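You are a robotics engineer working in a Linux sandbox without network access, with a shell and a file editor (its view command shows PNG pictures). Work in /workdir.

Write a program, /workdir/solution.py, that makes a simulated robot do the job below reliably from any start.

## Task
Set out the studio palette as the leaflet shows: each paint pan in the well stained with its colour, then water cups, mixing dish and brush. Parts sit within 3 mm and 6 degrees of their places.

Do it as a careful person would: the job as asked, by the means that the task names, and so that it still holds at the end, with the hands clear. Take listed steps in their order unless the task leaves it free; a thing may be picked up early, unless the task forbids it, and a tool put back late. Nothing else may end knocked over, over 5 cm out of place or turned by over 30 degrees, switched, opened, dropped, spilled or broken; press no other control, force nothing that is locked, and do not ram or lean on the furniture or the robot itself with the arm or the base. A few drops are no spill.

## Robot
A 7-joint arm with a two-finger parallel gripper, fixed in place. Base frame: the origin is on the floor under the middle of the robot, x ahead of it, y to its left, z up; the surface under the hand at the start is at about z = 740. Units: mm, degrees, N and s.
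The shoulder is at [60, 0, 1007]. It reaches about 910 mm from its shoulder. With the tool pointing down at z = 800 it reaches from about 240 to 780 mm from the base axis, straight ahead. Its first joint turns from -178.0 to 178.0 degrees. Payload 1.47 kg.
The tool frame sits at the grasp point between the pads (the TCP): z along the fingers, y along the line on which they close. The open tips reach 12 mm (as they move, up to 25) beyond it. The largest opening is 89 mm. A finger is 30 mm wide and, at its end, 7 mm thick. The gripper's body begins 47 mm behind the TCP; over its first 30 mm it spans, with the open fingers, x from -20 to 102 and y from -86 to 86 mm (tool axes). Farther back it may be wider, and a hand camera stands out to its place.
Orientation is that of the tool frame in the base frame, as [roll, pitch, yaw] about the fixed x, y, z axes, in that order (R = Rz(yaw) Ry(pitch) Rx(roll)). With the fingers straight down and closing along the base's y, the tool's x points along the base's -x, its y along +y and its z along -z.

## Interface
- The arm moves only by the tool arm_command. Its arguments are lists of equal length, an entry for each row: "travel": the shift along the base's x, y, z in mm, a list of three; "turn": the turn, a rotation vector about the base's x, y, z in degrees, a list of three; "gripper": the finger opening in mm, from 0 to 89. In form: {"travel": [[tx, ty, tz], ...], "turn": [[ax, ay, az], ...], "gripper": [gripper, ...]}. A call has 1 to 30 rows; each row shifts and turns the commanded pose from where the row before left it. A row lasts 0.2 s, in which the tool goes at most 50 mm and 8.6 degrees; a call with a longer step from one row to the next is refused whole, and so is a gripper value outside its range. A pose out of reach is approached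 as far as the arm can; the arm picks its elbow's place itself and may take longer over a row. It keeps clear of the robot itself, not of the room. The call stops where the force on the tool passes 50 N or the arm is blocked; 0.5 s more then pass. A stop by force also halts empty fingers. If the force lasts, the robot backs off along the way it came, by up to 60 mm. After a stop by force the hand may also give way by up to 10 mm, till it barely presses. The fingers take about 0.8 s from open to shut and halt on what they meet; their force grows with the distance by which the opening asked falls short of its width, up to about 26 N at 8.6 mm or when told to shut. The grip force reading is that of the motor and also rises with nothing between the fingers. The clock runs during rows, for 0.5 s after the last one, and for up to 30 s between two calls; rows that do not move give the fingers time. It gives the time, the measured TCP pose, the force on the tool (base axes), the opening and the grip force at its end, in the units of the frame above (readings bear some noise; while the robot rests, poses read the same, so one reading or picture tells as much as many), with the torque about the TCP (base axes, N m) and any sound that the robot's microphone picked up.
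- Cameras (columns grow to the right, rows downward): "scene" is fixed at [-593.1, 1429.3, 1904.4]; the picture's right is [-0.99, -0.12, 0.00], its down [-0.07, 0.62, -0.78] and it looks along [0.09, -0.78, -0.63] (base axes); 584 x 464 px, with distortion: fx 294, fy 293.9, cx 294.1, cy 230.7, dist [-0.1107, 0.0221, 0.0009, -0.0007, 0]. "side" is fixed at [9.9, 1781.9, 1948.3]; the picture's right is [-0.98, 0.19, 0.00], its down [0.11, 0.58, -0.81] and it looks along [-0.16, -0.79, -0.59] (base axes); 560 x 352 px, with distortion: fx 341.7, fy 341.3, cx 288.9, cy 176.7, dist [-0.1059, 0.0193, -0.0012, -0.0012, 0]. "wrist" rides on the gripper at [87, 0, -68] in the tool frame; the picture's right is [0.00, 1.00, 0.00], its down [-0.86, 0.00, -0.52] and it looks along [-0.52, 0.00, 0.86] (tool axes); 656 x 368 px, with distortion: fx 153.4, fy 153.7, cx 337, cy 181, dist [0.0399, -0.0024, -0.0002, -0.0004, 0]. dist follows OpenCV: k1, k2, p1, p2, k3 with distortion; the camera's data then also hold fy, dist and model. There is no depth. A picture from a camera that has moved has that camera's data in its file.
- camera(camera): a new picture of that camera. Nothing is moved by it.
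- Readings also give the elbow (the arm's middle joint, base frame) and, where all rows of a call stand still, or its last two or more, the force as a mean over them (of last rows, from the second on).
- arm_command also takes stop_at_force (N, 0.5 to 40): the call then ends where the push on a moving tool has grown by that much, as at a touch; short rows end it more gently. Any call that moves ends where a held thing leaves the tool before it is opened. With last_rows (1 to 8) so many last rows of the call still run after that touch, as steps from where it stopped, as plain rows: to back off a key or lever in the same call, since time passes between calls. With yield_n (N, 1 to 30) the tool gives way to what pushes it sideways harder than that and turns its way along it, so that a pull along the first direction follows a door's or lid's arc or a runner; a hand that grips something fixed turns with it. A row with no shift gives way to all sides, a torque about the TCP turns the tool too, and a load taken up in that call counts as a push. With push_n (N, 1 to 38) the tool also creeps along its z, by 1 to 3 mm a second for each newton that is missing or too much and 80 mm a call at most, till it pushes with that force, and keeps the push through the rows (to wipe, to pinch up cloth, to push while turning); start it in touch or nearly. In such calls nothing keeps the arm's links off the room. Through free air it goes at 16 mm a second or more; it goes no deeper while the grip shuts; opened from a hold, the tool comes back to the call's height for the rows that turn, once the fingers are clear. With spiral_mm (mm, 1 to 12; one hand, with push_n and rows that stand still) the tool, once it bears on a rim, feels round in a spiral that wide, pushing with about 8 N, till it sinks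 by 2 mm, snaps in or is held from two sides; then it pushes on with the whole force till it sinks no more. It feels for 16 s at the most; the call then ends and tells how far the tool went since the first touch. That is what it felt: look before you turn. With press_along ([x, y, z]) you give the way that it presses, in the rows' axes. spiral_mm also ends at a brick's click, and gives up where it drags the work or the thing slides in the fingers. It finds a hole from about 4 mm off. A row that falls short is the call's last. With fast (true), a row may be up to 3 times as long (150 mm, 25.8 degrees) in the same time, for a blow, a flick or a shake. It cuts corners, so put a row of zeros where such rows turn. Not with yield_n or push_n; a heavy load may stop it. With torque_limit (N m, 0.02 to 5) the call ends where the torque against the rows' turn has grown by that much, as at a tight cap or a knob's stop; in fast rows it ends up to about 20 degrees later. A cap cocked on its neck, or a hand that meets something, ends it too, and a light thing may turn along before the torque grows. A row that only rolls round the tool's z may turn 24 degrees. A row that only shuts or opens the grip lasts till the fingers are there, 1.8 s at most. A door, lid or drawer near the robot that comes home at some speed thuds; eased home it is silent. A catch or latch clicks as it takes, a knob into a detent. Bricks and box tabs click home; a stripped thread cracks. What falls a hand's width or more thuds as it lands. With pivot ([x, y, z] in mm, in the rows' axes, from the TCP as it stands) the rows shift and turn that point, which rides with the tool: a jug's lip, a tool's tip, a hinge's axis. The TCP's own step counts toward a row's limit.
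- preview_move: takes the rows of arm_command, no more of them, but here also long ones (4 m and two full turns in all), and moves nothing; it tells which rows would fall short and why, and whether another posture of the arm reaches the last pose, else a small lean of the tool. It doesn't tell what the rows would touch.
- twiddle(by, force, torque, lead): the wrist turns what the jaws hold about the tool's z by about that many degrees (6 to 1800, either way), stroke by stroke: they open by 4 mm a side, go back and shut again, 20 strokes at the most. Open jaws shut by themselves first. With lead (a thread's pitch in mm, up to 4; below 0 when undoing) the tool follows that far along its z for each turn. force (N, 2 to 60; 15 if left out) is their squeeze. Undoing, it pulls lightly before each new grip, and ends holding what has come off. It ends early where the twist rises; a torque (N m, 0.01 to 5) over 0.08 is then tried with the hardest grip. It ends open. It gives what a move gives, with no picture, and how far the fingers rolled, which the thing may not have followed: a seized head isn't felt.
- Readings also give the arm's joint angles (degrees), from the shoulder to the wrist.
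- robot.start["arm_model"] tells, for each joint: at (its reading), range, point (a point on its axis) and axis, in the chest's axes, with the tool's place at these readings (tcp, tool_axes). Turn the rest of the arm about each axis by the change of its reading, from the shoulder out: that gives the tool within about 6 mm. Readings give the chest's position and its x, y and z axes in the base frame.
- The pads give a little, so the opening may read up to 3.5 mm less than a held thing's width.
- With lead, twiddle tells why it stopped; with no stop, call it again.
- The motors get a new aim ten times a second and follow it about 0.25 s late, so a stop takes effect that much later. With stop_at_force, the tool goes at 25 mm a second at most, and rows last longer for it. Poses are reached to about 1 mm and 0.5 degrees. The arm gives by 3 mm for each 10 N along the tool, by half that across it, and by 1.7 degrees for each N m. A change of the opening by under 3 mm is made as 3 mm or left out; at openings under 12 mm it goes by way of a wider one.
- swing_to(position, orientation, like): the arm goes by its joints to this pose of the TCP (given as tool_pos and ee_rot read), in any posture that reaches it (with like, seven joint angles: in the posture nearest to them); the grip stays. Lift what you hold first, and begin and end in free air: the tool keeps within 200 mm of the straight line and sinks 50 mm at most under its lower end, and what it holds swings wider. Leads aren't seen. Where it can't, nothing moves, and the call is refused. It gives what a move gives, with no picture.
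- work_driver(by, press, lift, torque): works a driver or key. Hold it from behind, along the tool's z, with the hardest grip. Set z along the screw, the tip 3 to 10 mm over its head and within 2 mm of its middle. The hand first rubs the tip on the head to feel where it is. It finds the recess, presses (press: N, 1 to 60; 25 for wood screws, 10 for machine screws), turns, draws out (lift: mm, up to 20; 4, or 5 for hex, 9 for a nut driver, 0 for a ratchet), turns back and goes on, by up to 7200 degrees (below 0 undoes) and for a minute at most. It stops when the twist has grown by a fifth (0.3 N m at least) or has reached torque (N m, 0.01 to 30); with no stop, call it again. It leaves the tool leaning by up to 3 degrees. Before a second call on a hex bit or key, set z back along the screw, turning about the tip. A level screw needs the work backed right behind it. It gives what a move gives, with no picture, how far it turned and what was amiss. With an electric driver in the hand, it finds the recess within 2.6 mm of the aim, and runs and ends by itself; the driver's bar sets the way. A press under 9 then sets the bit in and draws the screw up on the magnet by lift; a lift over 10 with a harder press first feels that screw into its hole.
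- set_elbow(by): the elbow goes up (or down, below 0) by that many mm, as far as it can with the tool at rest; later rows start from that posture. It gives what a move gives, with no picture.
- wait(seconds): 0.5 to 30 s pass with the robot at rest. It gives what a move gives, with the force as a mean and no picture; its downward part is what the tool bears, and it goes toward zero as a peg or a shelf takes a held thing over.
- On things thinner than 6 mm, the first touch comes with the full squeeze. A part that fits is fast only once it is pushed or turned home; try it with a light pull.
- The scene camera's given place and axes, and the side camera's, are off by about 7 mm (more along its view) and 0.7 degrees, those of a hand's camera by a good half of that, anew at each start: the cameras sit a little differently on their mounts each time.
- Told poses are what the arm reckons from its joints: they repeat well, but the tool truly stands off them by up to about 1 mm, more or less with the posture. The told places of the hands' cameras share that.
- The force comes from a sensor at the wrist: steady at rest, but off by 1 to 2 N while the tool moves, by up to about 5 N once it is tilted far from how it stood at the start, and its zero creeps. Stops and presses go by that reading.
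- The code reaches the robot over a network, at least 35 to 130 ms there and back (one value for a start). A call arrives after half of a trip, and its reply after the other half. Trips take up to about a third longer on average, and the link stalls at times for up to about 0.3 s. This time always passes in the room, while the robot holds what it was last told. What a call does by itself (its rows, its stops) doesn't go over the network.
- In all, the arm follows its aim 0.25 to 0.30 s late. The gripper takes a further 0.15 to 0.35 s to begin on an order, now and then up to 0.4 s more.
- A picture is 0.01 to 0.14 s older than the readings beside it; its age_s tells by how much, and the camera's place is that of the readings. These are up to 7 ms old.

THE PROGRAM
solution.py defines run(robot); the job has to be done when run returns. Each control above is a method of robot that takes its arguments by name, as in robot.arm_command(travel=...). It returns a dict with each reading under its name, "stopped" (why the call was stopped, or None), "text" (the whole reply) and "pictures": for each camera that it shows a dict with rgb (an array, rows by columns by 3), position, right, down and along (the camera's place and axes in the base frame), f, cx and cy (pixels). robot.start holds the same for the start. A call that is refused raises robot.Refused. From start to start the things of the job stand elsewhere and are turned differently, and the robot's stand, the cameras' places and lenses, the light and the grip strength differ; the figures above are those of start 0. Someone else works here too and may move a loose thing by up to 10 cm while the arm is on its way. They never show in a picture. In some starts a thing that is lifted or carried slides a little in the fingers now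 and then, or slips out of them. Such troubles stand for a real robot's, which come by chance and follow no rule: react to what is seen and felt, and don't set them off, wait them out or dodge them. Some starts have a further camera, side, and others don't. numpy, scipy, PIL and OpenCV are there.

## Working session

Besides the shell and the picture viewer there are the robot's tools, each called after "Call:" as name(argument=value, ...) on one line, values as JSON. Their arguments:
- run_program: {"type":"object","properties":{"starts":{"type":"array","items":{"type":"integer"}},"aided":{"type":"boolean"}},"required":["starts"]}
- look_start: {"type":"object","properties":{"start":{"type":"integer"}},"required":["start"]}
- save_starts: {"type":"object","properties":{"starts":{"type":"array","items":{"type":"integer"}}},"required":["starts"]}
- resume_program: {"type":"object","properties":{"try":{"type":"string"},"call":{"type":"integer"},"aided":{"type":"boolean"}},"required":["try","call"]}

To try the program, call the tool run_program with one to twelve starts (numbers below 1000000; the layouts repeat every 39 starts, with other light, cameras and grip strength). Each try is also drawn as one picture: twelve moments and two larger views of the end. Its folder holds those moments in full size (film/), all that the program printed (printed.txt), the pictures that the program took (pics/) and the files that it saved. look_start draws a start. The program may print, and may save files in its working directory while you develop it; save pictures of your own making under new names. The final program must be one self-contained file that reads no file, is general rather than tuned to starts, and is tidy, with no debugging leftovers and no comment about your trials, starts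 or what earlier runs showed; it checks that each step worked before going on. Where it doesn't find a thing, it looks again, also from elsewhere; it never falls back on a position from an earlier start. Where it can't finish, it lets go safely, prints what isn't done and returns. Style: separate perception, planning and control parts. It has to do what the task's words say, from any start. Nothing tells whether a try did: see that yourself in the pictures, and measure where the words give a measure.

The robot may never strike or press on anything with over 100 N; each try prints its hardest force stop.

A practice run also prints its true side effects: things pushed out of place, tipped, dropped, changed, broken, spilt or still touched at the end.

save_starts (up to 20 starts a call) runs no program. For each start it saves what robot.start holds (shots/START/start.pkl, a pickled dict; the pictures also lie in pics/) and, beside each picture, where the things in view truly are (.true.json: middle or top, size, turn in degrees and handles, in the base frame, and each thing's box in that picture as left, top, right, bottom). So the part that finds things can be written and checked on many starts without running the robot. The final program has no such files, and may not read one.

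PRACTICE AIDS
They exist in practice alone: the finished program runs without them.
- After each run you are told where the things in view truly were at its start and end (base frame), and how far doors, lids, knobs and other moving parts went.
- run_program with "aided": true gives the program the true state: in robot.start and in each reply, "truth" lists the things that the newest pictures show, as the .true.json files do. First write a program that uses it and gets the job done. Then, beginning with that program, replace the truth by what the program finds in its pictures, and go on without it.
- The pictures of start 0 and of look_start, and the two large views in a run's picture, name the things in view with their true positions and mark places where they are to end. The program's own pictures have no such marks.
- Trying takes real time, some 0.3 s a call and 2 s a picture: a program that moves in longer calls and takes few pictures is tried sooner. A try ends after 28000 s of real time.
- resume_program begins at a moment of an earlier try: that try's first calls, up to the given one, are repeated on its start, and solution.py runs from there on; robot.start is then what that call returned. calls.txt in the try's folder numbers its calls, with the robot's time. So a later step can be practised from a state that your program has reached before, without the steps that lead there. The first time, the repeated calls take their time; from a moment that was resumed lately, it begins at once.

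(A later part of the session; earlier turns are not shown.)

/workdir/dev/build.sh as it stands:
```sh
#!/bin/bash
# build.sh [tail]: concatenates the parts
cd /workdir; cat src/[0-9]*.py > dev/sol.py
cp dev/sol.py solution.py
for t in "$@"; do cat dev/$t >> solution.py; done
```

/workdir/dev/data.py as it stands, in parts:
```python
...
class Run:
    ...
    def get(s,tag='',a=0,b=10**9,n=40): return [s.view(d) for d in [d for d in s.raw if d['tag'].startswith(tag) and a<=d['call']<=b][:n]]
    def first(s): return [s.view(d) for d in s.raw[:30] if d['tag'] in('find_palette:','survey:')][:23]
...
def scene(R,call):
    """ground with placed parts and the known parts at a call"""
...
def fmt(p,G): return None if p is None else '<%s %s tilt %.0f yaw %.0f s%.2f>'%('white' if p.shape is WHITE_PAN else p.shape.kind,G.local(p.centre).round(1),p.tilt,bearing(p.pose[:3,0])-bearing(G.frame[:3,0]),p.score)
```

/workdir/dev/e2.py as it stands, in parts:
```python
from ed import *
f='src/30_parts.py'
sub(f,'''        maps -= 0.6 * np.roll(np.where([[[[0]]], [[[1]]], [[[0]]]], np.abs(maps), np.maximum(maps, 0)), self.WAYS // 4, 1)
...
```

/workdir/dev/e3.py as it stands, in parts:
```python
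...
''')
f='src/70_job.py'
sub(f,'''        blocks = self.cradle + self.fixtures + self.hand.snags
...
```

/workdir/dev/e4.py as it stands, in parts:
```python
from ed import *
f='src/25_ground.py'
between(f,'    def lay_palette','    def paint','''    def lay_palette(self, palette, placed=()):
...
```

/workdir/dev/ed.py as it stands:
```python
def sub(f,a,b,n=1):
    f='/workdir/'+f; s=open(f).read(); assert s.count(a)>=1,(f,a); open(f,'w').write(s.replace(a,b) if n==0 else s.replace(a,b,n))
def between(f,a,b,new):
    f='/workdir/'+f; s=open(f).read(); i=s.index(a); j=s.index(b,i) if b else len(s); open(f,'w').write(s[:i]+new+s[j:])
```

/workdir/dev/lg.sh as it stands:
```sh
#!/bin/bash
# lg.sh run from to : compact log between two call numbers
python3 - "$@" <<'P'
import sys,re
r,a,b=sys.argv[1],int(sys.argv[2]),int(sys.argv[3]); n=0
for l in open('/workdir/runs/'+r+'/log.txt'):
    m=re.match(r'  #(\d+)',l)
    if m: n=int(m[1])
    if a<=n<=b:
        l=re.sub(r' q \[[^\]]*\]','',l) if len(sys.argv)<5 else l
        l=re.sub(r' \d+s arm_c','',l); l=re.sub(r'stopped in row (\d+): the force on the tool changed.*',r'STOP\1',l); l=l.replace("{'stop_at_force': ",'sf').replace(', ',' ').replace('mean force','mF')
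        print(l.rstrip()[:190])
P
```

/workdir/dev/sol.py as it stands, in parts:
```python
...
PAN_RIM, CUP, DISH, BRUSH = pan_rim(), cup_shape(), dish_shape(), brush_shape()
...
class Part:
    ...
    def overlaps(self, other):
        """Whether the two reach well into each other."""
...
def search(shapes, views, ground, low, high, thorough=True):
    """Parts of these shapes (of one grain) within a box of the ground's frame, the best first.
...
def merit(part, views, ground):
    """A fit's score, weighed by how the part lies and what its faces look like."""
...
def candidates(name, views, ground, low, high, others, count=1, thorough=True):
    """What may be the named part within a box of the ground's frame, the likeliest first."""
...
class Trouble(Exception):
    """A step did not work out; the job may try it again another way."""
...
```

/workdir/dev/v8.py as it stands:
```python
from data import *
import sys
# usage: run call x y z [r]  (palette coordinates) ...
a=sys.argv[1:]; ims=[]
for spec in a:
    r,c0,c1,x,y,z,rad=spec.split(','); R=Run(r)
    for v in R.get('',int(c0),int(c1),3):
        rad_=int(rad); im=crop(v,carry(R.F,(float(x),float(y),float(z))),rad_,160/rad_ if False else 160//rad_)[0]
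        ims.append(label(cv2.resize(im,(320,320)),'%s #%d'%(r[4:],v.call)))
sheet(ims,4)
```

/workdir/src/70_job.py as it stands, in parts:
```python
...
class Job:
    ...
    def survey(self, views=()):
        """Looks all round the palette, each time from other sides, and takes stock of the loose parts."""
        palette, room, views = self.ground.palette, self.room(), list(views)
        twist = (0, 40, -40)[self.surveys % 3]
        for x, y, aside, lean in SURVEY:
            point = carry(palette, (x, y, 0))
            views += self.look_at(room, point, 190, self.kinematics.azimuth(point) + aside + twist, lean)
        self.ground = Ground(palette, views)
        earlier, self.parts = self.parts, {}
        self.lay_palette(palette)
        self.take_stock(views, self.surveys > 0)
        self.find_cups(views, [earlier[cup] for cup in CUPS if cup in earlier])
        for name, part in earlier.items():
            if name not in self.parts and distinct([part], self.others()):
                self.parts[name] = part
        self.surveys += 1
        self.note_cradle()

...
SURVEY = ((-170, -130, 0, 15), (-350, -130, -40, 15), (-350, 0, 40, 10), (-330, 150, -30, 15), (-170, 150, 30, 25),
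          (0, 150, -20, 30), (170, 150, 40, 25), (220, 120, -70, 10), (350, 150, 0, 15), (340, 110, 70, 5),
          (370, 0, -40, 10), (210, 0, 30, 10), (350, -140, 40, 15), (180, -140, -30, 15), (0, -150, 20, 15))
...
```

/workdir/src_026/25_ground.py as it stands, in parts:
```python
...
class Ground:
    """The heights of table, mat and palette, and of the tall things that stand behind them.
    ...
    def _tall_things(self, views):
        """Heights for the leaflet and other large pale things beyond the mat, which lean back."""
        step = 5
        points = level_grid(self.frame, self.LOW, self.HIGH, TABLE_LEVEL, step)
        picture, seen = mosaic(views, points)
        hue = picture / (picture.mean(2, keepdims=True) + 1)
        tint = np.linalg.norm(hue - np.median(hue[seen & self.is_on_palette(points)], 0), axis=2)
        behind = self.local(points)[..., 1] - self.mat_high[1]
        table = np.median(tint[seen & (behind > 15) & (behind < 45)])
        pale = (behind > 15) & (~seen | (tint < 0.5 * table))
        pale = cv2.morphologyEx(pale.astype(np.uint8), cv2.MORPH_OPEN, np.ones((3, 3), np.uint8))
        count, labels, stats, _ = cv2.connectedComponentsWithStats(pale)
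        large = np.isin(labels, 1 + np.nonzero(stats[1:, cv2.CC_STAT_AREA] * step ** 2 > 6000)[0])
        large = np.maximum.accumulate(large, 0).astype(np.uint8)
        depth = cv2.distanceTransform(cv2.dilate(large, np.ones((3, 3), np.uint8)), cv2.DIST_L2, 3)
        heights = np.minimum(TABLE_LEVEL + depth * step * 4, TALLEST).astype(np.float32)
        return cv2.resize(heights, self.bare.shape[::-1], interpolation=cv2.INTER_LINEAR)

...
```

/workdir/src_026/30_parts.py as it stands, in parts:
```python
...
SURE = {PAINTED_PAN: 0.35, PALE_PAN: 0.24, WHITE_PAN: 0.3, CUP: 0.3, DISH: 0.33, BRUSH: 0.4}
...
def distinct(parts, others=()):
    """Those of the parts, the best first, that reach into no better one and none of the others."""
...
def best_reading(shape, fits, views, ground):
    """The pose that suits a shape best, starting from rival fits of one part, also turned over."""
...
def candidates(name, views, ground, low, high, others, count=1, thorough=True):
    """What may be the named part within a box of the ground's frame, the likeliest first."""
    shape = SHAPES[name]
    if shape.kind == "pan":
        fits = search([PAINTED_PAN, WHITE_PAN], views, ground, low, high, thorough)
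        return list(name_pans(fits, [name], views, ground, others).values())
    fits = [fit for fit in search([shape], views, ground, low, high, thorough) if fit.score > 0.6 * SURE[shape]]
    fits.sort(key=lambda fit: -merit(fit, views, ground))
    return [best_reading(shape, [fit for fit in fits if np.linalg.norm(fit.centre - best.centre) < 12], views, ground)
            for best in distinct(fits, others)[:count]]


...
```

```bash
cd /workdir/dev && export OMP_NUM_THREADS=1 && ./lg.sh 028_start42 845 900 | cut -c1-200 | head -70
```

```text
  #845 1  [466.6 506.3 813.3] [-179.9 -1.4 134.9] F [0.2 0.2 1.0] w 20.1 0.2
  #846 8 sf4} [466.0 506.6 785.8] [-179.9 -1.4 134.9] F [0.5 0.3 0.5] w 20.1 0.0
  #847 1  [465.9 506.5 785.7] [-179.9 -1.4 134.9] F [0.4 0.3 0.3] w 10.8 27.7 mF: [0.45 0.33 0.4]
  #848 3  [465.6 506.2 805.9] [-179.9 -1.4 134.9] F [0.3 -0.4 0.5] w 10.8 28.0
<<<< take None [0.2 0.0 21.9]
<<< pick <plan 1.8 w11+9 tz[1.0 -0.0 -0.0] home>
>>> put_home [brush <plan 1.8 w11+9 tz[1.0 -0.0 -0.0] home>] #848 1802s
  #850 2  [435.0 475.8 829.5] [-179.9 -1.4 134.9] F [0.1 0.1 0.4] w 10.8 28.3
  #851 3  [344.9 384.5 828.7] [-179.8 -0.6 134.8] F [0.2 -0.2 0.4] w 20.8 0.1
  #852 1  [344.9 384.6 828.6] [-179.8 -0.6 134.9] F [0.1 -0.2 0.3] w 0.0 22.1 mF: [0.2 -0.19 0.4]
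FORCED DROP brush [  2. -29.  65.]
!!! put_home TROUBLE the arm was stopped on its way
!! bring_home TROUBLE the arm was stopped on its way
>> free_the_hand [brush] #852 1807s
  #853 1  [344.9 384.6 828.6] [-179.8 -0.6 134.9] F [0.2 -0.1 0.4] w 20.1 0.1 mF: [0.18 -0.19 0.42]
  #854 3  [344.1 384.5 841.0] [-179.8 -0.6 134.9] F [0.4 -0.3 0.6] w 20.1 0.0
  #855 1  [343.9 384.3 862.5] [-179.8 -0.6 134.8] F [0.0 -0.3 0.9] w 20.1 0.1
<< free_the_hand None
>> bring_home [brush] #855 1809s
<<< clear_the_way False
>>> seek [brush <brush [1.8 -29.1 30.9] tilt 91 yaw 198 s0.00>] #855 1809s
>>>> look_closely [brush <brush [1.8 -29.1 30.9] tilt 91 yaw 198 s0.00>] #855 1809s
  #857 5  [344.1 385.7 872.8] [-179.9 -0.2 103.5] F [0.5 -0.3 0.4] w 88.7 0.2
  #858 shot 217 seek:brush
  #860 14  [345.4 384.6 872.3] [-179.7 -0.1 3.4] F [0.5 -0.1 0.9] w 88.7 0.1
  #861 shot 218 seek:brush
<<<<< confirmed None best <brush [3.3 -29.6 31.8] tilt 90 yaw 91 s0.10>
<<<<< candidates [<brush [-12.8 -43.0 17.5] tilt 102 yaw 136 s0.26>]
  #863 1  [325.8 384.7 859.2] [-179.8 -0.1 5.8] F [-0.3 -0.5 0.4] w 88.7 0.1
  #864 shot 219 seek:brush
  #866 14  [324.3 386.7 859.2] [-179.9 -0.1 105.8] F [0.3 -0.1 0.9] w 88.7 0.1
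  #867 shot 220 seek:brush
<<<<< confirmed None best <brush [-13.3 -42.4 19.9] tilt 99 yaw 133 s0.26>
<<<< look_closely [None [V V V V]]
  #869 5  [332.5 396.0 897.7] [179.9 -0.1 138.7] F [0.3 0.0 0.4] w 88.7 0.2
  #870 shot 221 seek:brush
  #872 12  [338.6 376.2 898.6] [-180.0 -15.0 53.4] F [0.0 -0.3 0.9] w 88.7 0.2
  #873 shot 222 seek:brush
  #875 12  [358.9 376.3 897.2] [180.0 0.0 -31.5] F [0.2 0.1 0.4] w 88.7 0.2
  #876 shot 223 seek:brush
<<<< candidates [<brush [116.3 -130.6 13.5] tilt 90 yaw 89 s0.25> <brush [69.2 61.6 14.4] tilt 90 yaw 108 s0.24>]
>>>> look_closely [brush <brush [116.3 -130.6 13.5] tilt 90 yaw 89 s0.25>] #876 1846s
  #878 4  [355.8 232.2 855.2] [-180.0 0.0 -11.5] F [0.3 -0.3 0.5] w 88.7 0.2
  #879 shot 224 seek:brush
  #881 14  [354.4 234.5 855.2] [-180.0 0.0 88.5] F [0.5 -0.6 0.6] w 88.7 0.1
  #882 shot 225 seek:brush
<<<<< confirmed None best <brush [112.9 -135.7 9.3] tilt 91 yaw 71 s0.19>
<<<<< candidates []
<<<< look_closely [None [V V]]
>>>> look_closely [brush <brush [69.2 61.6 14.4] tilt 90 yaw 108 s0.24>] #882 1860s
  #884 5  [456.7 401.8 856.5] [-179.8 -0.1 95.3] F [0.4 -0.2 0.6] w 88.7 0.1
    off [-1.2  0.4 -0.4  0.2  0.1  0.1]
  #885 shot 226 seek:brush
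  #887 14  [457.8 400.7 856.4] [-179.8 -0.1 -4.6] F [0.5 -0.1 1.1] w 88.7 0.0
  #888 shot 227 seek:brush
<<<<< confirmed None best <brush [67.0 60.8 15.8] tilt 94 yaw -44 s0.16>
<<<<< candidates []
<<<< look_closely [None [V V]]
  #890 4  [376.5 365.6 930.4] [-180.0 -0.1 -31.6] F [0.4 -0.2 0.7] w 88.7 0.0
  #891 shot 228 seek:brush
  #893 12  [344.8 385.0 935.6] [-179.9 -14.9 53.5] F [0.5 -0.2 1.1] w 88.7 0.1
  #894 shot 229 seek:brush
  #896 12  [317.9 408.6 931.0] [-179.7 -0.2 138.4] F [0.2 -0.4 0.8] w 88.7 0.2
    off [-1.3  0.1  0.4  0.3  0.2  0.1]
  #897 shot 230 seek:brush
<<<< candidates []
<<< seek [None []]
>>> survey [] #897 1892s
  #899 14  [141.0 425.9 856.7] [-179.8 -15.0 38.1] F [0.5 -0.3 0.6] w 88.7 0.1
  #900 shot 231 survey:brush
```

```bash
cd /workdir/dev && export OMP_NUM_THREADS=1 && python3 v8.py 028_start42,858,861,0,30,15,80 028_start42,870,876,0,30,15,80 028_start42,891,897,0,30,15,53
```

```text
(no output)
```

View /workdir/view/a.png

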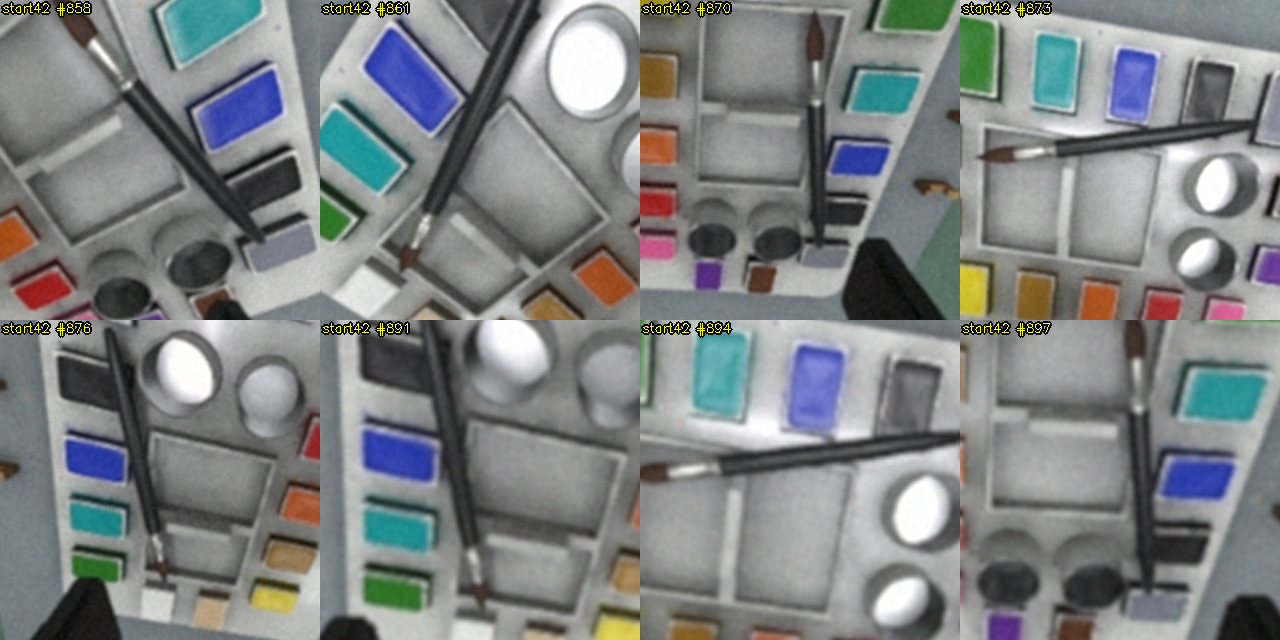

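```bash
cd /workdir/dev && export OMP_NUM_THREADS=1 && ./build.sh && cat > t_b.py <<'E'
from data import *
R=Run('028_start42'); G,parts,placed=scene(R,855)
views=R.get('',870,876)
spot=np.array([1.8,-29.1])
t=time.time()
fits=search([BRUSH],views,G,spot-128,spot+128)
print(time.time()-t)
others=[p for n,p in parts.items() if n!='brush']
for f in fits[:8]: print(fmt(f,G), 'merit %.2f'%merit(f,views,G), [n for n,p in parts.items() if n!='brush' and f.overlaps(p)])
for f in candidates('brush',views,G,spot-128,spot+128,others,3): print('c',fmt(f,G))
E
python3 t_b.py
```

```text
11.497263431549072
<brush [-4.3 40.3 13.4] tilt 91 yaw -91 s0.61> merit 0.61 ['black', 'mixing dish']
<brush [-1.6 40.6 15.8] tilt 94 yaw 214 s0.48> merit 0.48 ['mixing dish']
<brush [-71.2  84.    7.3] tilt 89 yaw 119 s0.31> merit 0.19 ['teal', 'green']
<brush [ 25.6 -84.9   4.6] tilt 93 yaw 202 s0.30> merit 0.18 ['gold', 'red', 'pink', 'orange']
<brush [ 72.3 -83.3   7.5] tilt 88 yaw -51 s0.30> merit 0.18 ['red', 'pink', 'orange']
<brush [-97.8  14.9  11.2] tilt 94 yaw 28 s0.29> merit 0.18 ['white', 'mixing dish']
<brush [-20.1 -82.6  10.6] tilt 83 yaw 36 s0.29> merit 0.17 ['yellow', 'gold']
<brush [ 21.3 -85.4   3.7] tilt 92 yaw -67 s0.28> merit 0.17 ['gold', 'red', 'pink', 'orange']
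```

```bash
cd /workdir/dev && export OMP_NUM_THREADS=1 && python3 - <<'E'
from ed import *
sub('src/30_parts.py','''    fits.sort(key=lambda fit: -merit(fit, views, ground))
    return [best_reading(''','''    fits.sort(key=lambda fit: -merit(fit, views, ground))
    lies_across = shape is BRUSH and fits and fits[0].score > SURE[shape] + 0.1
    return [best_reading(''')
sub('src/30_parts.py','for best in distinct(fits, others)[:count]]','for best in distinct(fits, () if lies_across else others)[:count]]')
sub('src/30_parts.py','''    """What may be the named part within a box of the ground's frame, the likeliest first."""''','''    """What may be the named part within a box of the ground's frame, the likeliest first.

    A fit that reaches into one of the others is a misreading of it, but a brush that shows clearly may lie across it.
    """''')
E
./build.sh && python3 t_b.py | tail -3
python3 - <<'E'
import ast,re,collections
s=open('/workdir/solution.py').read(); t=ast.parse(s)
print('long',[i+1 for i,l in enumerate(s.split('\n')) if len(l)>120])
defs=set()
for n in ast.walk(t):
    if isinstance(n,(ast.FunctionDef,ast.ClassDef)): defs.add(n.name)
    if isinstance(n,ast.Name) and isinstance(n.ctx,ast.Store): defs.add(n.id)
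    if isinstance(n,ast.Attribute) and isinstance(n.ctx,ast.Store): defs.add(n.attr)
    if isinstance(n,ast.arg): defs.add(n.arg)
use=collections.Counter()
for n in ast.walk(t):
    if isinstance(n,ast.Name) and isinstance(n.ctx,ast.Load): use[n.id]+=1
    if isinstance(n,ast.Attribute) and isinstance(n.ctx,ast.Load): use[n.attr]+=1
print('unused',[d for d in defs if not use[d]])
for f in ast.walk(t):
    if isinstance(f,ast.FunctionDef):
        st={n.id for n in ast.walk(f) if isinstance(n,ast.Name) and isinstance(n.ctx,ast.Store)}|{a.arg for a in f.args.args}
        ld={n.id for n in ast.walk(f) if isinstance(n,ast.Name) and isinstance(n.ctx,ast.Load)}
        u=st-ld-{'_','self'}
        if u: print(f.name,u)
for n in t.body:
    if isinstance(n,(ast.Import,ast.ImportFrom)):
        for a in n.names:
            if not use[a.asname or a.name]: print('import',a.name)
E
```

```text
c <brush [-4.2 40.1 14.4] tilt 90 yaw 105 s0.60>
c <brush [-71.   84.6   6.2] tilt 90 yaw 88 s0.31>
c <brush [ 25.6 -85.    4.4] tilt 92 yaw 224 s0.30>
long []
unused ['__init__', '_']
_tall_things {'count'}
```

```bash
cd /workdir && cat src/20_view.py src/40_kinematics.py
```

```text
# =============================================================================
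# Perception: pictures
# =============================================================================


class Mount:
    """The wrist camera's told place on the hand, and how far it truly sits off it (in its own axes)."""

    def __init__(self, picture, tool):
        self.place = carry(inverse(tool), picture["position"])
        self.error = np.zeros(6)


class View:
    """A picture of the wrist camera with the state of the hand that took it."""

    def __init__(self, picture, tool, opening, mount):
        self.rgb = np.ascontiguousarray(picture["rgb"], np.uint8)
        axes = np.array([picture["right"], picture["down"], picture["along"]], float).T
        self.told = pose(carry(tool, mount.place), Rotation.from_matrix(axes).as_matrix())
        self.focal = np.array([picture["f"], picture.get("fy", picture["f"])])
        self.middle = np.array([picture["cx"], picture["cy"]])
        self.distortion = picture.get("dist", [0.0] * 5)
        self.tool, self.opening, self.mount = tool, opening, mount
        smooth = cv2.GaussianBlur(self.rgb.astype(np.float32), (0, 0), 0.6)
        self.grey, tone = smooth.mean(2), np.log(smooth + 30)
        self.tone = np.dstack([tone, tone.min(2)])
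        self.busy = cv2.dilate(np.sqrt(np.abs(cv2.cornerMinEigenVal(tone.min(2), 21))), np.ones((15, 15)))
        self.refresh()

    def refresh(self):
        """Takes over the newest knowledge of the camera's mount."""
        self.camera = nudged(self.told, self.mount.error)
        self.eye = self.camera[:3, 3]
        self.clear = self._unhidden()

    def project(self, points, camera=None):
        camera = self.camera if camera is None else camera
        local = (points - camera[:3, 3]) @ camera[:3, :3]
        depth = np.maximum(local[..., 2], 1e-3)
        x, y = local[..., 0] / depth, local[..., 1] / depth
        k1, k2, p1, p2, k3 = self.distortion
        r = np.minimum(x * x + y * y, 9.0)
        u = x * k + 2 * p1 * x * y + p2 * (r + 2 * x * x)
        v = y * k + 2 * p2 * x * y + p1 * (r + 2 * y * y)
        return np.stack([u, v], -1) * self.focal + self.middle

    def _unhidden(self):
        """The pixels that the hand does not cover."""
        mask = np.ones(self.rgb.shape[:2], np.uint8)
        half, tip = self.opening / 2, tip_reach(self.opening)
        pieces = [corners((-20, -60, -70), (30, 60, -43))]
        for side in (-1, 1):
            knuckle = corners((-17, side * (half - 1), tip - 62), (17, side * (half + 19), tip - 38))
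            pieces.append(np.vstack([corners((-12, side * (half - 1), tip - 1),
                                             (12, side * (half + 8), tip + 1)),
                                     corners((-16, side * (half - 1), tip - 40),
                                             (16, side * (half + 11), tip - 16))]))
            pieces.append(np.vstack([knuckle, corners((-20, side * 10, -70), (22, side * 60, -60))]))
        for piece in pieces:
            outline = np.clip(self.project(carry(self.tool, piece)), -2000, 2000)
            cv2.fillConvexPoly(mask, cv2.convexHull(np.round(outline).astype(np.int32)), 0)
        mask[:2], mask[-2:], mask[:, :2], mask[:, -2:] = 0, 0, 0, 0
        return mask

    def without(self, parts):
        """The same picture with what these parts cover left out."""
        view = copy.copy(self)
        view.clear = self.clear.copy()
        for piece in (piece for part in parts for piece in part.pieces()):
            if carry(inverse(self.camera), piece)[:, 2].min() > 15:
                outline = cv2.convexHull(np.round(self.project(piece)).astype(np.int32))
                cv2.fillConvexPoly(view.clear, outline, 0)
        return view

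    def above(self, point):
        """The same picture down to a little below a point."""
        view = copy.copy(self)
        view.clear = self.clear * (np.arange(len(self.clear)) < self.project(point)[1] + 5)[:, None]
        return view

    def aligned(self, seen, known):
        """The same picture, its camera moved so that a thing seen at one pose lies at the known one."""
        view = copy.copy(self)
        view.told, view.camera, view.tool = (known @ inverse(seen) @ t for t in (self.told, self.camera, self.tool))
        view.eye = view.camera[:3, 3]
        return view

    def shows(self, pixels):
        return pick(self.clear, pixels) > 0

    def flattened(self, points):
        """The colours at a grid of points, and where they are in sight."""
        pixels = self.project(points)
        return sample(self.rgb, pixels).astype(np.float32), self.shows(pixels)


def sample(image, pixels, mode=cv2.INTER_LINEAR):
    """An image's values at pixels of shape (rows, columns, 2)."""
    pixels = np.clip(pixels, -50, 5000).astype(np.float32)
    return cv2.remap(image, pixels, None, mode, borderMode=cv2.BORDER_REPLICATE)


def pick(image, pixels):
    """An image's values at the nearest pixels."""
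    column = np.clip(pixels[..., 0] + 0.5, 0, image.shape[1] - 1).astype(np.intp)
    row = np.clip(pixels[..., 1] + 0.5, 0, image.shape[0] - 1).astype(np.intp)
    return image[row, column]


def level_grid(frame, low, high, z, step):
    """Points of a level patch of a frame: rows run along its y, columns along its x."""
    x, y = np.meshgrid(np.arange(low[0], high[0], step), np.arange(low[1], high[1], step))
    return carry(frame, np.stack([x, y, np.full_like(x, z, dtype=float)], -1))


def crossings(view, points, along, toward):
    """Pixels of edge points and the picture's directions across the edges."""
    pixels = view.project(points)
    run = unit(view.project(points + 0.1 * along) - pixels)
    across = np.stack([-run[..., 1], run[..., 0]], -1)
    side = ((view.project(points + 0.1 * toward) - pixels) * across).sum(-1)
    return pixels, across * np.where(side < 0, -1.0, 1.0)[..., None]


def best_peaks(response, offsets):
    """Place and height of the highest inner peak of each row of responses."""
    inner = response[:, 1:-1]
    peak = (inner >= response[:, :-2]) & (inner > response[:, 2:])
    index = np.where(peak, inner, -1e9).argmax(1) + 1
    rows = np.arange(len(response))
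    a, b, c = (response[rows, index + k] for k in (-1, 0, 1))
    part = np.clip(0.5 * (a - c) / np.minimum(a - 2 * b + c, -1e-6), -1, 1)
    return offsets[index] + part * (offsets[1] - offsets[0]), np.where(peak.any(1), b, 0.0)


def solve(residuals, start, spread, softness, trust=1.0, rounds=4):
    """Robust least squares about a prior of zero; gives the values and the residuals."""
    values = np.array(start, float)
    free = np.nonzero(spread)[0]
    prior = np.diag(1.0 / np.asarray(spread, float)[free] ** 2)
    misfit = residuals(values)
    steps = np.eye(len(values))[free] * 0.01
    slope = np.stack([(residuals(values + step) - misfit) / 0.01 for step in steps], 1)
    for _ in range(rounds):
        weight = trust / (1 + (misfit / softness) ** 2) ** 2 / softness ** 2
        change = np.linalg.solve((slope.T * weight) @ slope + prior,
                                 -(slope.T * weight) @ misfit - prior @ values[free])
        values[free] += change
        misfit = misfit + slope @ change
    return values, misfit


# =============================================================================
# Perception: the palette, and the camera's mount
# =============================================================================

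EDGE_POINTS, EDGE_BRIGHT, EDGE_OWNERS = palette_edges()


def opponent(rgb):
    """Lightness and two colour contrasts."""
    r, g, b = np.moveaxis(np.asarray(rgb, np.float32), -1, 0)
    return np.stack([(r + g + b) / 3, r - g, (r + g) / 2 - b], -1)


def palette_pattern(step, radius):
    """The palette on its mat from above, with the palette's origin in the middle."""
    size = 2 * radius + 1
    fine = 4
    image = np.full((size * fine, size * fine, 3), (110, 120, 130), np.float32)

    def paint(low, high, colour):
        a, b = (tuple(int(v) for v in np.round((np.array(c) / step + radius + 0.5) * fine))
                for c in (low, high))
        cv2.rectangle(image, a, b, colour, -1)

    paint(PALETTE_LOW, PALETTE_HIGH, (205, 205, 205))
    for x, y, angle, colour in PAN_WELLS.values():
        half = (PAN_SIZE[1::-1] if angle else PAN_SIZE[:2]) / 2
        paint((x, y) - half, (x, y) + half, colour)
    return cv2.resize(image, (size, size), interpolation=cv2.INTER_AREA)


def spot_palette(view, z=TABLE_GUESS - TABLE_LEVEL):
    """Rough pose of the palette in a picture and how well it matches (0 to 1)."""
    step, radius = 6.0, 30
    low = np.array([-500.0, -1000.0])
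    fine, seen = view.flattened(level_grid(np.eye(4), low - step / 3, (1102, 1002), z, step / 3))

    def detail(rgb, valid):
        flat = opponent(rgb) * valid[..., None]
        around = cv2.GaussianBlur(flat, (0, 0), 5) / (cv2.GaussianBlur(valid, (0, 0), 5)[..., None] + 1e-3)
        return ((flat - around) * valid[..., None]).astype(np.float32)

    valid = (cv2.blur(seen.astype(np.float32), (3, 3))[1::3, 1::3] > 0.99).astype(np.float32)
    image = detail(cv2.blur(fine, (3, 3))[1::3, 1::3], valid)
    pattern = palette_pattern(step, radius)
    pattern = detail(pattern, np.ones(pattern.shape[:2], np.float32))
    best = (0.0, np.eye(4))
    for angle in range(0, 360, 5):
        spin = cv2.getRotationMatrix2D((radius, radius), -angle, 1)
        turned = cv2.warpAffine(pattern, spin, pattern.shape[:2])
        match = cv2.matchTemplate(image, turned, cv2.TM_CCORR)
        row, column = np.unravel_index(match.argmax(), match.shape)
        window = image[row:row + len(turned), column:column + len(turned)]
        score = match[row, column] / (np.linalg.norm(window) * np.linalg.norm(turned) + 1e-6)
        if score > best[0]:
            x, y = low + step * (np.array([column, row]) + radius)
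            best = (float(score), pose((x, y, z), turn(Z * angle)))
    return best[1], best[0]


def edge_marks(view, palette, placed, reach, slide):
    """Where a picture shows the palette's outline and empty wells: points, pixels, directions, number in sight.

    With slide, all the edges are first shifted together by up to so many pixels.
    """
    view = view.without(at_home(name, palette) for name in placed)
    bright = EDGE_BRIGHT @ palette[:3, :3].T
    pixels, across = crossings(view, carry(palette, EDGE_POINTS), np.cross(bright, palette[:3, 2]), bright)
    good = view.shows(pixels - 2 * across) & view.shows(pixels + 2 * across) & ~np.isin(EDGE_OWNERS, list(placed))
    points, pixels, across = EDGE_POINTS[good], pixels[good], across[good]
    if len(points) < 10:
        return points[:0], pixels[:0], across[:0], 10
    if slide:
        shifts = np.array(list(itertools.product(range(-slide, slide + 1), repeat=2)))
        trial = pixels + shifts[:, None]
        gain = sample(view.grey, trial + 2 * across) - sample(view.grey, trial - 2 * across)
        pixels = pixels + shifts[np.clip(gain, -30, 30).sum(1).argmax()]
    offsets = np.arange(-reach, reach + 0.01, 0.25)
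    line = pixels[:, None] + across[:, None] * offsets[:, None]
    rise = (sample(view.grey, line + across[:, None] / 2, cv2.INTER_CUBIC)
            - sample(view.grey, line - across[:, None] / 2, cv2.INTER_CUBIC))
    offset, height = best_peaks(rise, offsets)
    found = height > 5
    return points[found], (pixels + across * offset[:, None])[found], across[found], len(points)


def rim_marks(view, palette, placed, reach):
    """The same for the rim of each pan in its well; these count less, as the pans have play."""
    view = view.without(at_home(name, palette) for name in placed if name not in PAN_WELLS)
    for name in placed:
        marks = SHAPES[name] is PAINTED_PAN and part_marks(view, PAN_RIM, palette @ HOMES[name], reach)
        if marks:
            points, pixels, across, _, strengths = marks
            found = strengths > 0.3
            yield carry(HOMES[name], points[found]), pixels[found], 0.5 * across[found], len(points)


def fit_palette(views, palette, mount, spread, stages, placed=()):
    """Fits the camera's mount and the palette's pose, which may be off by spread, to pictures.

    Gives the pose and the share of the marks in sight that were met.
    """
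    base = palette
    values = np.r_[mount.error, np.zeros(6)]
    for reach, slide in stages:
        marks = []
        for view in views:
            pieces = [edge_marks(view, palette, placed, reach, slide * (view is views[-1])),
                      *(() if slide else rim_marks(view, palette, placed, reach))]
            marks.append([view, *(np.vstack(column) for column in zip(*pieces))])

        def residuals(trial):
            moved = nudged(base, trial[6:])
            return np.concatenate([
                ((v.project(carry(moved, points), nudged(v.told, trial[:6])) - seen) * across).sum(1)
                for v, points, seen, across, _ in marks])

        for softness in (8, 3, 1.5) if slide else (reach / 3,):
            values, misfit = solve(residuals, values, spread, softness)
        palette = nudged(base, values[6:])
        if spread[0]:
            mount.error = values[:6].copy()
            for view in views:
                view.refresh()
    return palette, float((np.abs(misfit) < 1).sum() / sum(mark[-1].sum() for mark in marks))


def calibrate(views, palette, mount, height_known=False):
    """The palette's pose from several pictures (the newest last), along with the camera's mount."""
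    spread = [4, 4, 6, 0.4, 0.4, 0.4, 30, 30, 0 if height_known else 10, 0, 0, 10]
    return fit_palette(views, palette, mount, spread, ((4, 12), (4, 0), (3, 0), (2, 0), (2, 0)))


def palette_nearby(view, palette, placed, far=False):
    """The palette's pose as one picture shows it, which also takes out the arm's small errors."""
    spread = [0] * 6 + ([20, 20, 1, 0.3, 0.3, 8] if far else [2, 2, 1, 0.3, 0.3, 0.5])
    stages = ((4, 12), (5, 0), (2.5, 0), (2, 0)) if far else ((4, 0), (2.5, 0), (2, 0))
    return fit_palette([view], palette, view.mount, spread, stages, placed)


# =============================================================================
# Planning: postures and paths
# =============================================================================


class Kinematics:
    """The arm's chain, from the model that the robot gives at the start."""

    def __init__(self, start):
        model = start["arm_model"]
        chest = pose(start["chest position"], np.array(start["chest axes"], float).T)
        self.zero = np.array(model["at"], float)
        self.limits = np.array(model["range"], float)
        self.points = carry(chest, model["point"])
        self.axes = unit(np.array(model["axis"], float) @ chest[:3, :3].T)
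        self.tool = pose(carry(chest, model["tcp"]), reading_pose(start)[:3, :3])
        self.shoulder = self.points[1]

    def forward(self, joints):
        """The tool's pose and how it changes with each joint (per degree)."""
        chain, points, axes = np.eye(4), [], []
        for point, axis, angle in zip(self.points, self.axes, joints - self.zero):
            points.append(chain[:3, :3] @ point + chain[:3, 3])
            axes.append(chain[:3, :3] @ axis)
            rotation = turn(axis * angle)
            chain = chain @ pose(point - rotation @ point, rotation)
        tool, axes = chain @ self.tool, np.array(axes)
        return tool, np.vstack([np.radians(np.cross(axes, tool[:3, 3] - points)).T / 5, axes.T])

    def azimuth(self, point):
        return bearing(point - self.shoulder)

    def spin(self, tool):
        """How far the camera's side is turned from pointing away from the robot."""
        outward = self.azimuth(tool[:3, 3])
        upright = Rotation.align_vectors([-Z], [tool[:3, 2]])[0].as_matrix()
        return wrap(bearing(upright @ tool[:3, 0]) - outward)

    def posture(self, tool, bend=15.0):
        """Elbow-up joint angles for a tool pose, well inside all limits, or None.

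        The wrist is bent by so much at least, for a straight one may spin round to its stops.
        """
        wrist = tool[:3, 3] - 247 * tool[:3, 2]
        if not 130 < np.linalg.norm((wrist - self.shoulder)[:2]) < 730:
            return None
        joints = np.array([self.azimuth(wrist), 15, 0, 100, 0, 60, -self.spin(tool)], float)
        for _ in range(40):
            now, slope = self.forward(joints)
            error = np.r_[(tool[:3, 3] - now[:3, 3]) / 5,
                          np.degrees(cv2.Rodrigues(tool[:3, :3] @ now[:3, :3].T)[0].ravel())]
            if np.abs(error).max() < 0.1:
                joints[6] = wrap(joints[6])
                inside = (joints > self.limits[:, 0] + 10) & (joints < self.limits[:, 1] - 10)
                easy = joints[3] > 38 and abs(joints[4]) < 105 and joints[5] > bend
                return joints if inside.all() and easy else None
            slope[:, 2] = 0
            change = slope.T @ np.linalg.solve(slope @ slope.T + 0.002 * np.eye(6), error)
            joints = joints + change * min(1.0, 25 / np.abs(change).max())
        return None

    def freedom(self, joints):
        """How far the joints are from their limits; below 1 the posture is cramped."""
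        room = np.minimum(joints - self.limits[:, 0], self.limits[:, 1] - joints)
        return float((room / (35, 15, 35, 5, 25, 15, 8)).min())

    def glide(self, start, end, joints):
        """Poses along a straight way, the wrist rolling the way that its joint allows."""
        first = -joints[6] + wrap(self.spin(start) + joints[6])
        roll = first - self.spin(end)
        unrolled = end[:3, :3] @ turn(-Z * roll)
        swing = turn_vector(unrolled @ start[:3, :3].T)
        shift = end[:3, 3] - start[:3, 3]
        total = swing + roll * start[:3, 2]
        count = int(max(np.linalg.norm(shift) / 44, np.linalg.norm(total) / 7.5)) + 1
        return [pose(start[:3, 3] + shift * s, turn(swing * s) @ start[:3, :3] @ turn(Z * roll * s))
                for s in np.arange(1, count + 1) / count]


def reading_pose(reading):
    return pose(reading["tool_pos"],
                Rotation.from_euler("xyz", reading["ee_rot"], degrees=True).as_matrix())


def between(start, end, step=44.0):
    """Poses along the straight way between two nearby poses."""
    shift, swing = end[:3, 3] - start[:3, 3], turn_vector(end[:3, :3] @ start[:3, :3].T)
    count = int(max(np.linalg.norm(shift) / step, np.linalg.norm(swing) / 7.5)) + 1
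    return [pose(start[:3, 3] + shift * s, turn(swing * s) @ start[:3, :3])
            for s in np.arange(1, count + 1) / count]


def nearest_on(path, tool):
    """The pose on a path of straight pieces that is nearest to the tool."""
    a, b = min(zip(path, path[1:]), key=lambda ends: np.linalg.norm((ends[0] + ends[1] - 2 * tool)[:3, 3]))
    way = unit(b[:3, 3] - a[:3, 3])
    return shifted(b, way * ((tool - b)[:3, 3] @ way))


def hand_boxes(opening):
    """Boxes round the hand: both fingers, the body, the camera and the wrist."""
    half, tip = opening / 2, tip_reach(opening)
    return [((-15, half, tip - 40), (15, half + 9, tip)),
            ((-15, -half - 9, tip - 40), (15, -half, tip)),
            ((-20, -half - 24, -47), (20, half + 24, tip - 38)),
            ((-22, -half - 42, -77), (22, half + 42, -47)),
            ((20, -48, -90), (102, 48, -47)),
            ((-42, -62, -150), (42, 62, -77)),
            ((-52, -52, -290), (52, 52, -150))]


@functools.lru_cache(maxsize=None)
def hand_points(opening):
    """Points on the hand's surface; close together on the fingers."""
    points = []
    for index, (low, high) in enumerate(hand_boxes(opening)):
        spacing = (4, 4, 10, 12, 12, 20, 25)[index]
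        lines = [np.linspace(a, b, int(abs(b - a) / spacing) + 2) for a, b in zip(low, high)]
        grid = np.stack(np.meshgrid(*lines), -1).reshape(-1, 3)
        points.append(grid[((grid == low) | (grid == high)).any(1)])
    return np.vstack(points)


def lowest_point(tool, opening):
    """The height of the hand's lowest point."""
    return (hand_points(round(opening)) @ tool[2, :3]).min() + tool[2, 3]


def backed(tool, by):
    """A tool pose drawn back along the fingers."""
    return shifted(tool, -by * tool[:3, 2])


def viewpoint(target, distance, heading, lean, floor):
    """The tool's pose from which the camera faces a point, the hand above a floor."""
    axes = hand_axes(heading, lean)
    sight = axes @ CAMERA_AXIS
    tool = pose(target - sight * distance - axes @ CAMERA_PLACE, axes)
    short = max(0.0, floor - lowest_point(tool, OPEN))
    return shifted(tool, sight * short / sight[2])
```

```bash
cd /workdir/dev && export OMP_NUM_THREADS=1 && python3 - <<'E'
from ed import *
sub('src/25_ground.py','count, labels, stats, _ = cv2','_, labels, stats, _ = cv2')
sub('src/70_job.py','''        self.ground = Ground(palette, views)
''','''        if len(views) < len(SURVEY) / 3:
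            raise Trouble("the mat could not be looked over")
        self.ground = Ground(palette, views)
''')
E
./build.sh log.py trace.py && cd .. && python3 -c "import solution" && cat dev/trace.py | head -70
```

```text
_run = run


def _fmt(x, job):
    if isinstance(x, Part):
        G = job.ground
        return '<%s %s tilt %.0f yaw %.0f s%.2f>' % (x.shape.kind, np.round(G.local(x.centre), 1).tolist(), x.tilt, bearing(x.pose[:3, 0]) - bearing(G.palette[:3, 0]), x.score)
    if isinstance(x, Plan):
        return '<plan %.1f w%.0f+%.0f tz%s %s>' % (x.cost, x.width, x.slack, np.round(x.grip[:3, 2], 2).tolist(), 'home' if x.home is not None else 'stage lean %.0f' % angle_between(x.release[:3, 2], -Z))
    if isinstance(x, View): return 'V'
    if isinstance(x, np.ndarray): return str(np.round(x[:3, 3] if x.shape == (4, 4) else x, 1).tolist())
    if isinstance(x, (list, tuple)): return '[' + ' '.join(_fmt(a, job) for a in x) + ']'
    if isinstance(x, float): return '%.2f' % x
    return str(x)


def run(robot):
    import time, pickle, traceback
    R = _Logged(robot); S = {}; G = globals(); depth = [0]; t0 = time.time(); events = []
    init = Job.__init__
    def __init__(s, r): init(s, r); S['job'] = s
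    Job.__init__ = __init__
    def dump():
        j = S['job']
        if j.ground: pickle.dump(dict(P=j.ground.palette, err=j.arm.mount.error, place=j.arm.mount.place, frame=j.ground.frame, truth=R.truth, parts={n: p.pose for n, p in j.parts.items()}), open('cal.pkl', 'wb'))
    def wrap_(owner, name, after=None, quiet=False):
        f = getattr(owner, name) if owner else G[name]
        def g(*a, **k):
            j = S['job']; args = a[1:] if owner else a
            if not quiet: R.note('>' * (depth[0] + 1), name, _fmt(args, j), '#%d %.0fs' % (R.n, time.time() - t0)); old = R.tag; R.tag = name.replace('look_closely','seek') + ':' + (args[0] if args and isinstance(args[0], str) else old.split(':')[-1])
            depth[0] += 1
            try: r = f(*a, **k)
            except Trouble as e:
                R.note('!' * depth[0], name, 'TROUBLE', e)
                if not getattr(e, 'told', 0): e.told = 1; events.append('%s %s #%d' % (R.tag, e, R.n))
                raise
            finally:
                depth[0] -= 1
                if not quiet: R.tag = old
            R.note('<' * (depth[0] + 1), name, _fmt(r, j), after(j, args, r) if after else '')
            return r
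        setattr(owner, name, g) if owner else G.__setitem__(name, g)
    def ev(text): events.append('%s #%d' % (text, R.n)); return ''
    def stock(j, a, r):
        dump(); m = [n for n in HOMES if n not in j.parts]
        if m or S.get('surveyed'): ev('survey missing %s' % m)
        S['surveyed'] = 1
        return '\n' + '\n'.join('=   %s %s' % (n, _fmt(p, j)) for n, p in j.parts.items())
    wrap_(Job, 'find_palette', lambda j, a, r: (dump(), np.round(j.ground.palette[:3, 3], 1), np.round(j.arm.mount.error, 2)))
    wrap_(Job, 'survey', stock)
    for n in ('find_palette_again', 'seek', 'look_closely', 'pick', 'put_home', 'free_the_hand', 'set_out', 'bring_home'): wrap_(Job, n)
    wrap_(Job, 'set_down', lambda j, a, r: ev('staged ' + a[0]))
    wrap_(Job, 'clear_the_way', lambda j, a, r: ev('cleared %s' % a[1]) if r else '', True)
    wrap_(Job, 'doubtful', lambda j, a, r: (dump(), ev('doubtful %s' % r) if r else ''))
    wrap_(Job, 'sits_right', lambda j, a, r: '%s %s %s' % (a[0], _fmt([S['prev'], S['fit']][len(a[1]) < 2:], j), off_home(a[0], S['fit'], j.ground.palette).round(1)), True)
    wrap_(Job, 'is_home', lambda j, a, r: '' if r or len(a[1]) > 1 else ev('unseated ' + a[0]), True)
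    wrap_(Hand, 'take', lambda j, a, r: _fmt(j.hand.held, j))
    def dh(h): return '%s p%.1f' % ((h[:3, 3] - S['held'][:3, 3]).round(1), turn_vector(h[:3, :3] @ S['held'][:3, :3].T)[1])
    wrap_(Hand, 'look', lambda j, a, r: 'held %s | firm %.2f slid %.2f %s %s' % (dh(j.hand.held), S['prev'].score, S['fit'].score, dh(inverse(r.tool) @ S['fit'].pose), ev('slid %s %s' % (R.tag.split(':')[-1], dh(j.hand.held))) if np.abs(difference(S['held'], j.hand.held)).max() > 4 else ''), True)
    wrap_(Job, 'lay_palette', lambda j, a, r: np.round(difference(j.ground.frame, a[0]), 1), True)
    wrap_(Hand, 'lower', lambda j, a, r: ev('short %.1f %s' % (r, R.tag.split(':')[-1])) if r > 2.5 else '', True)
    wrap_(Hand, 'jiggle', lambda j, a, r: ev('jiggled %.1f' % r), True)
    wrap_(None, 'palette_nearby', lambda j, a, r: np.round(difference(a[1], r[0]), 2), True)
    wrap_(None, 'confirmed', lambda j, a, r: 'best %s' % _fmt(S.get('best'), j), True)
    wrap_(None, 'candidates', None, True)
    fo = Arm.follow
    def follow(s, poses, **k):
        r = fo(s, poses, **k); d = difference(poses[-1], s.tool)
```

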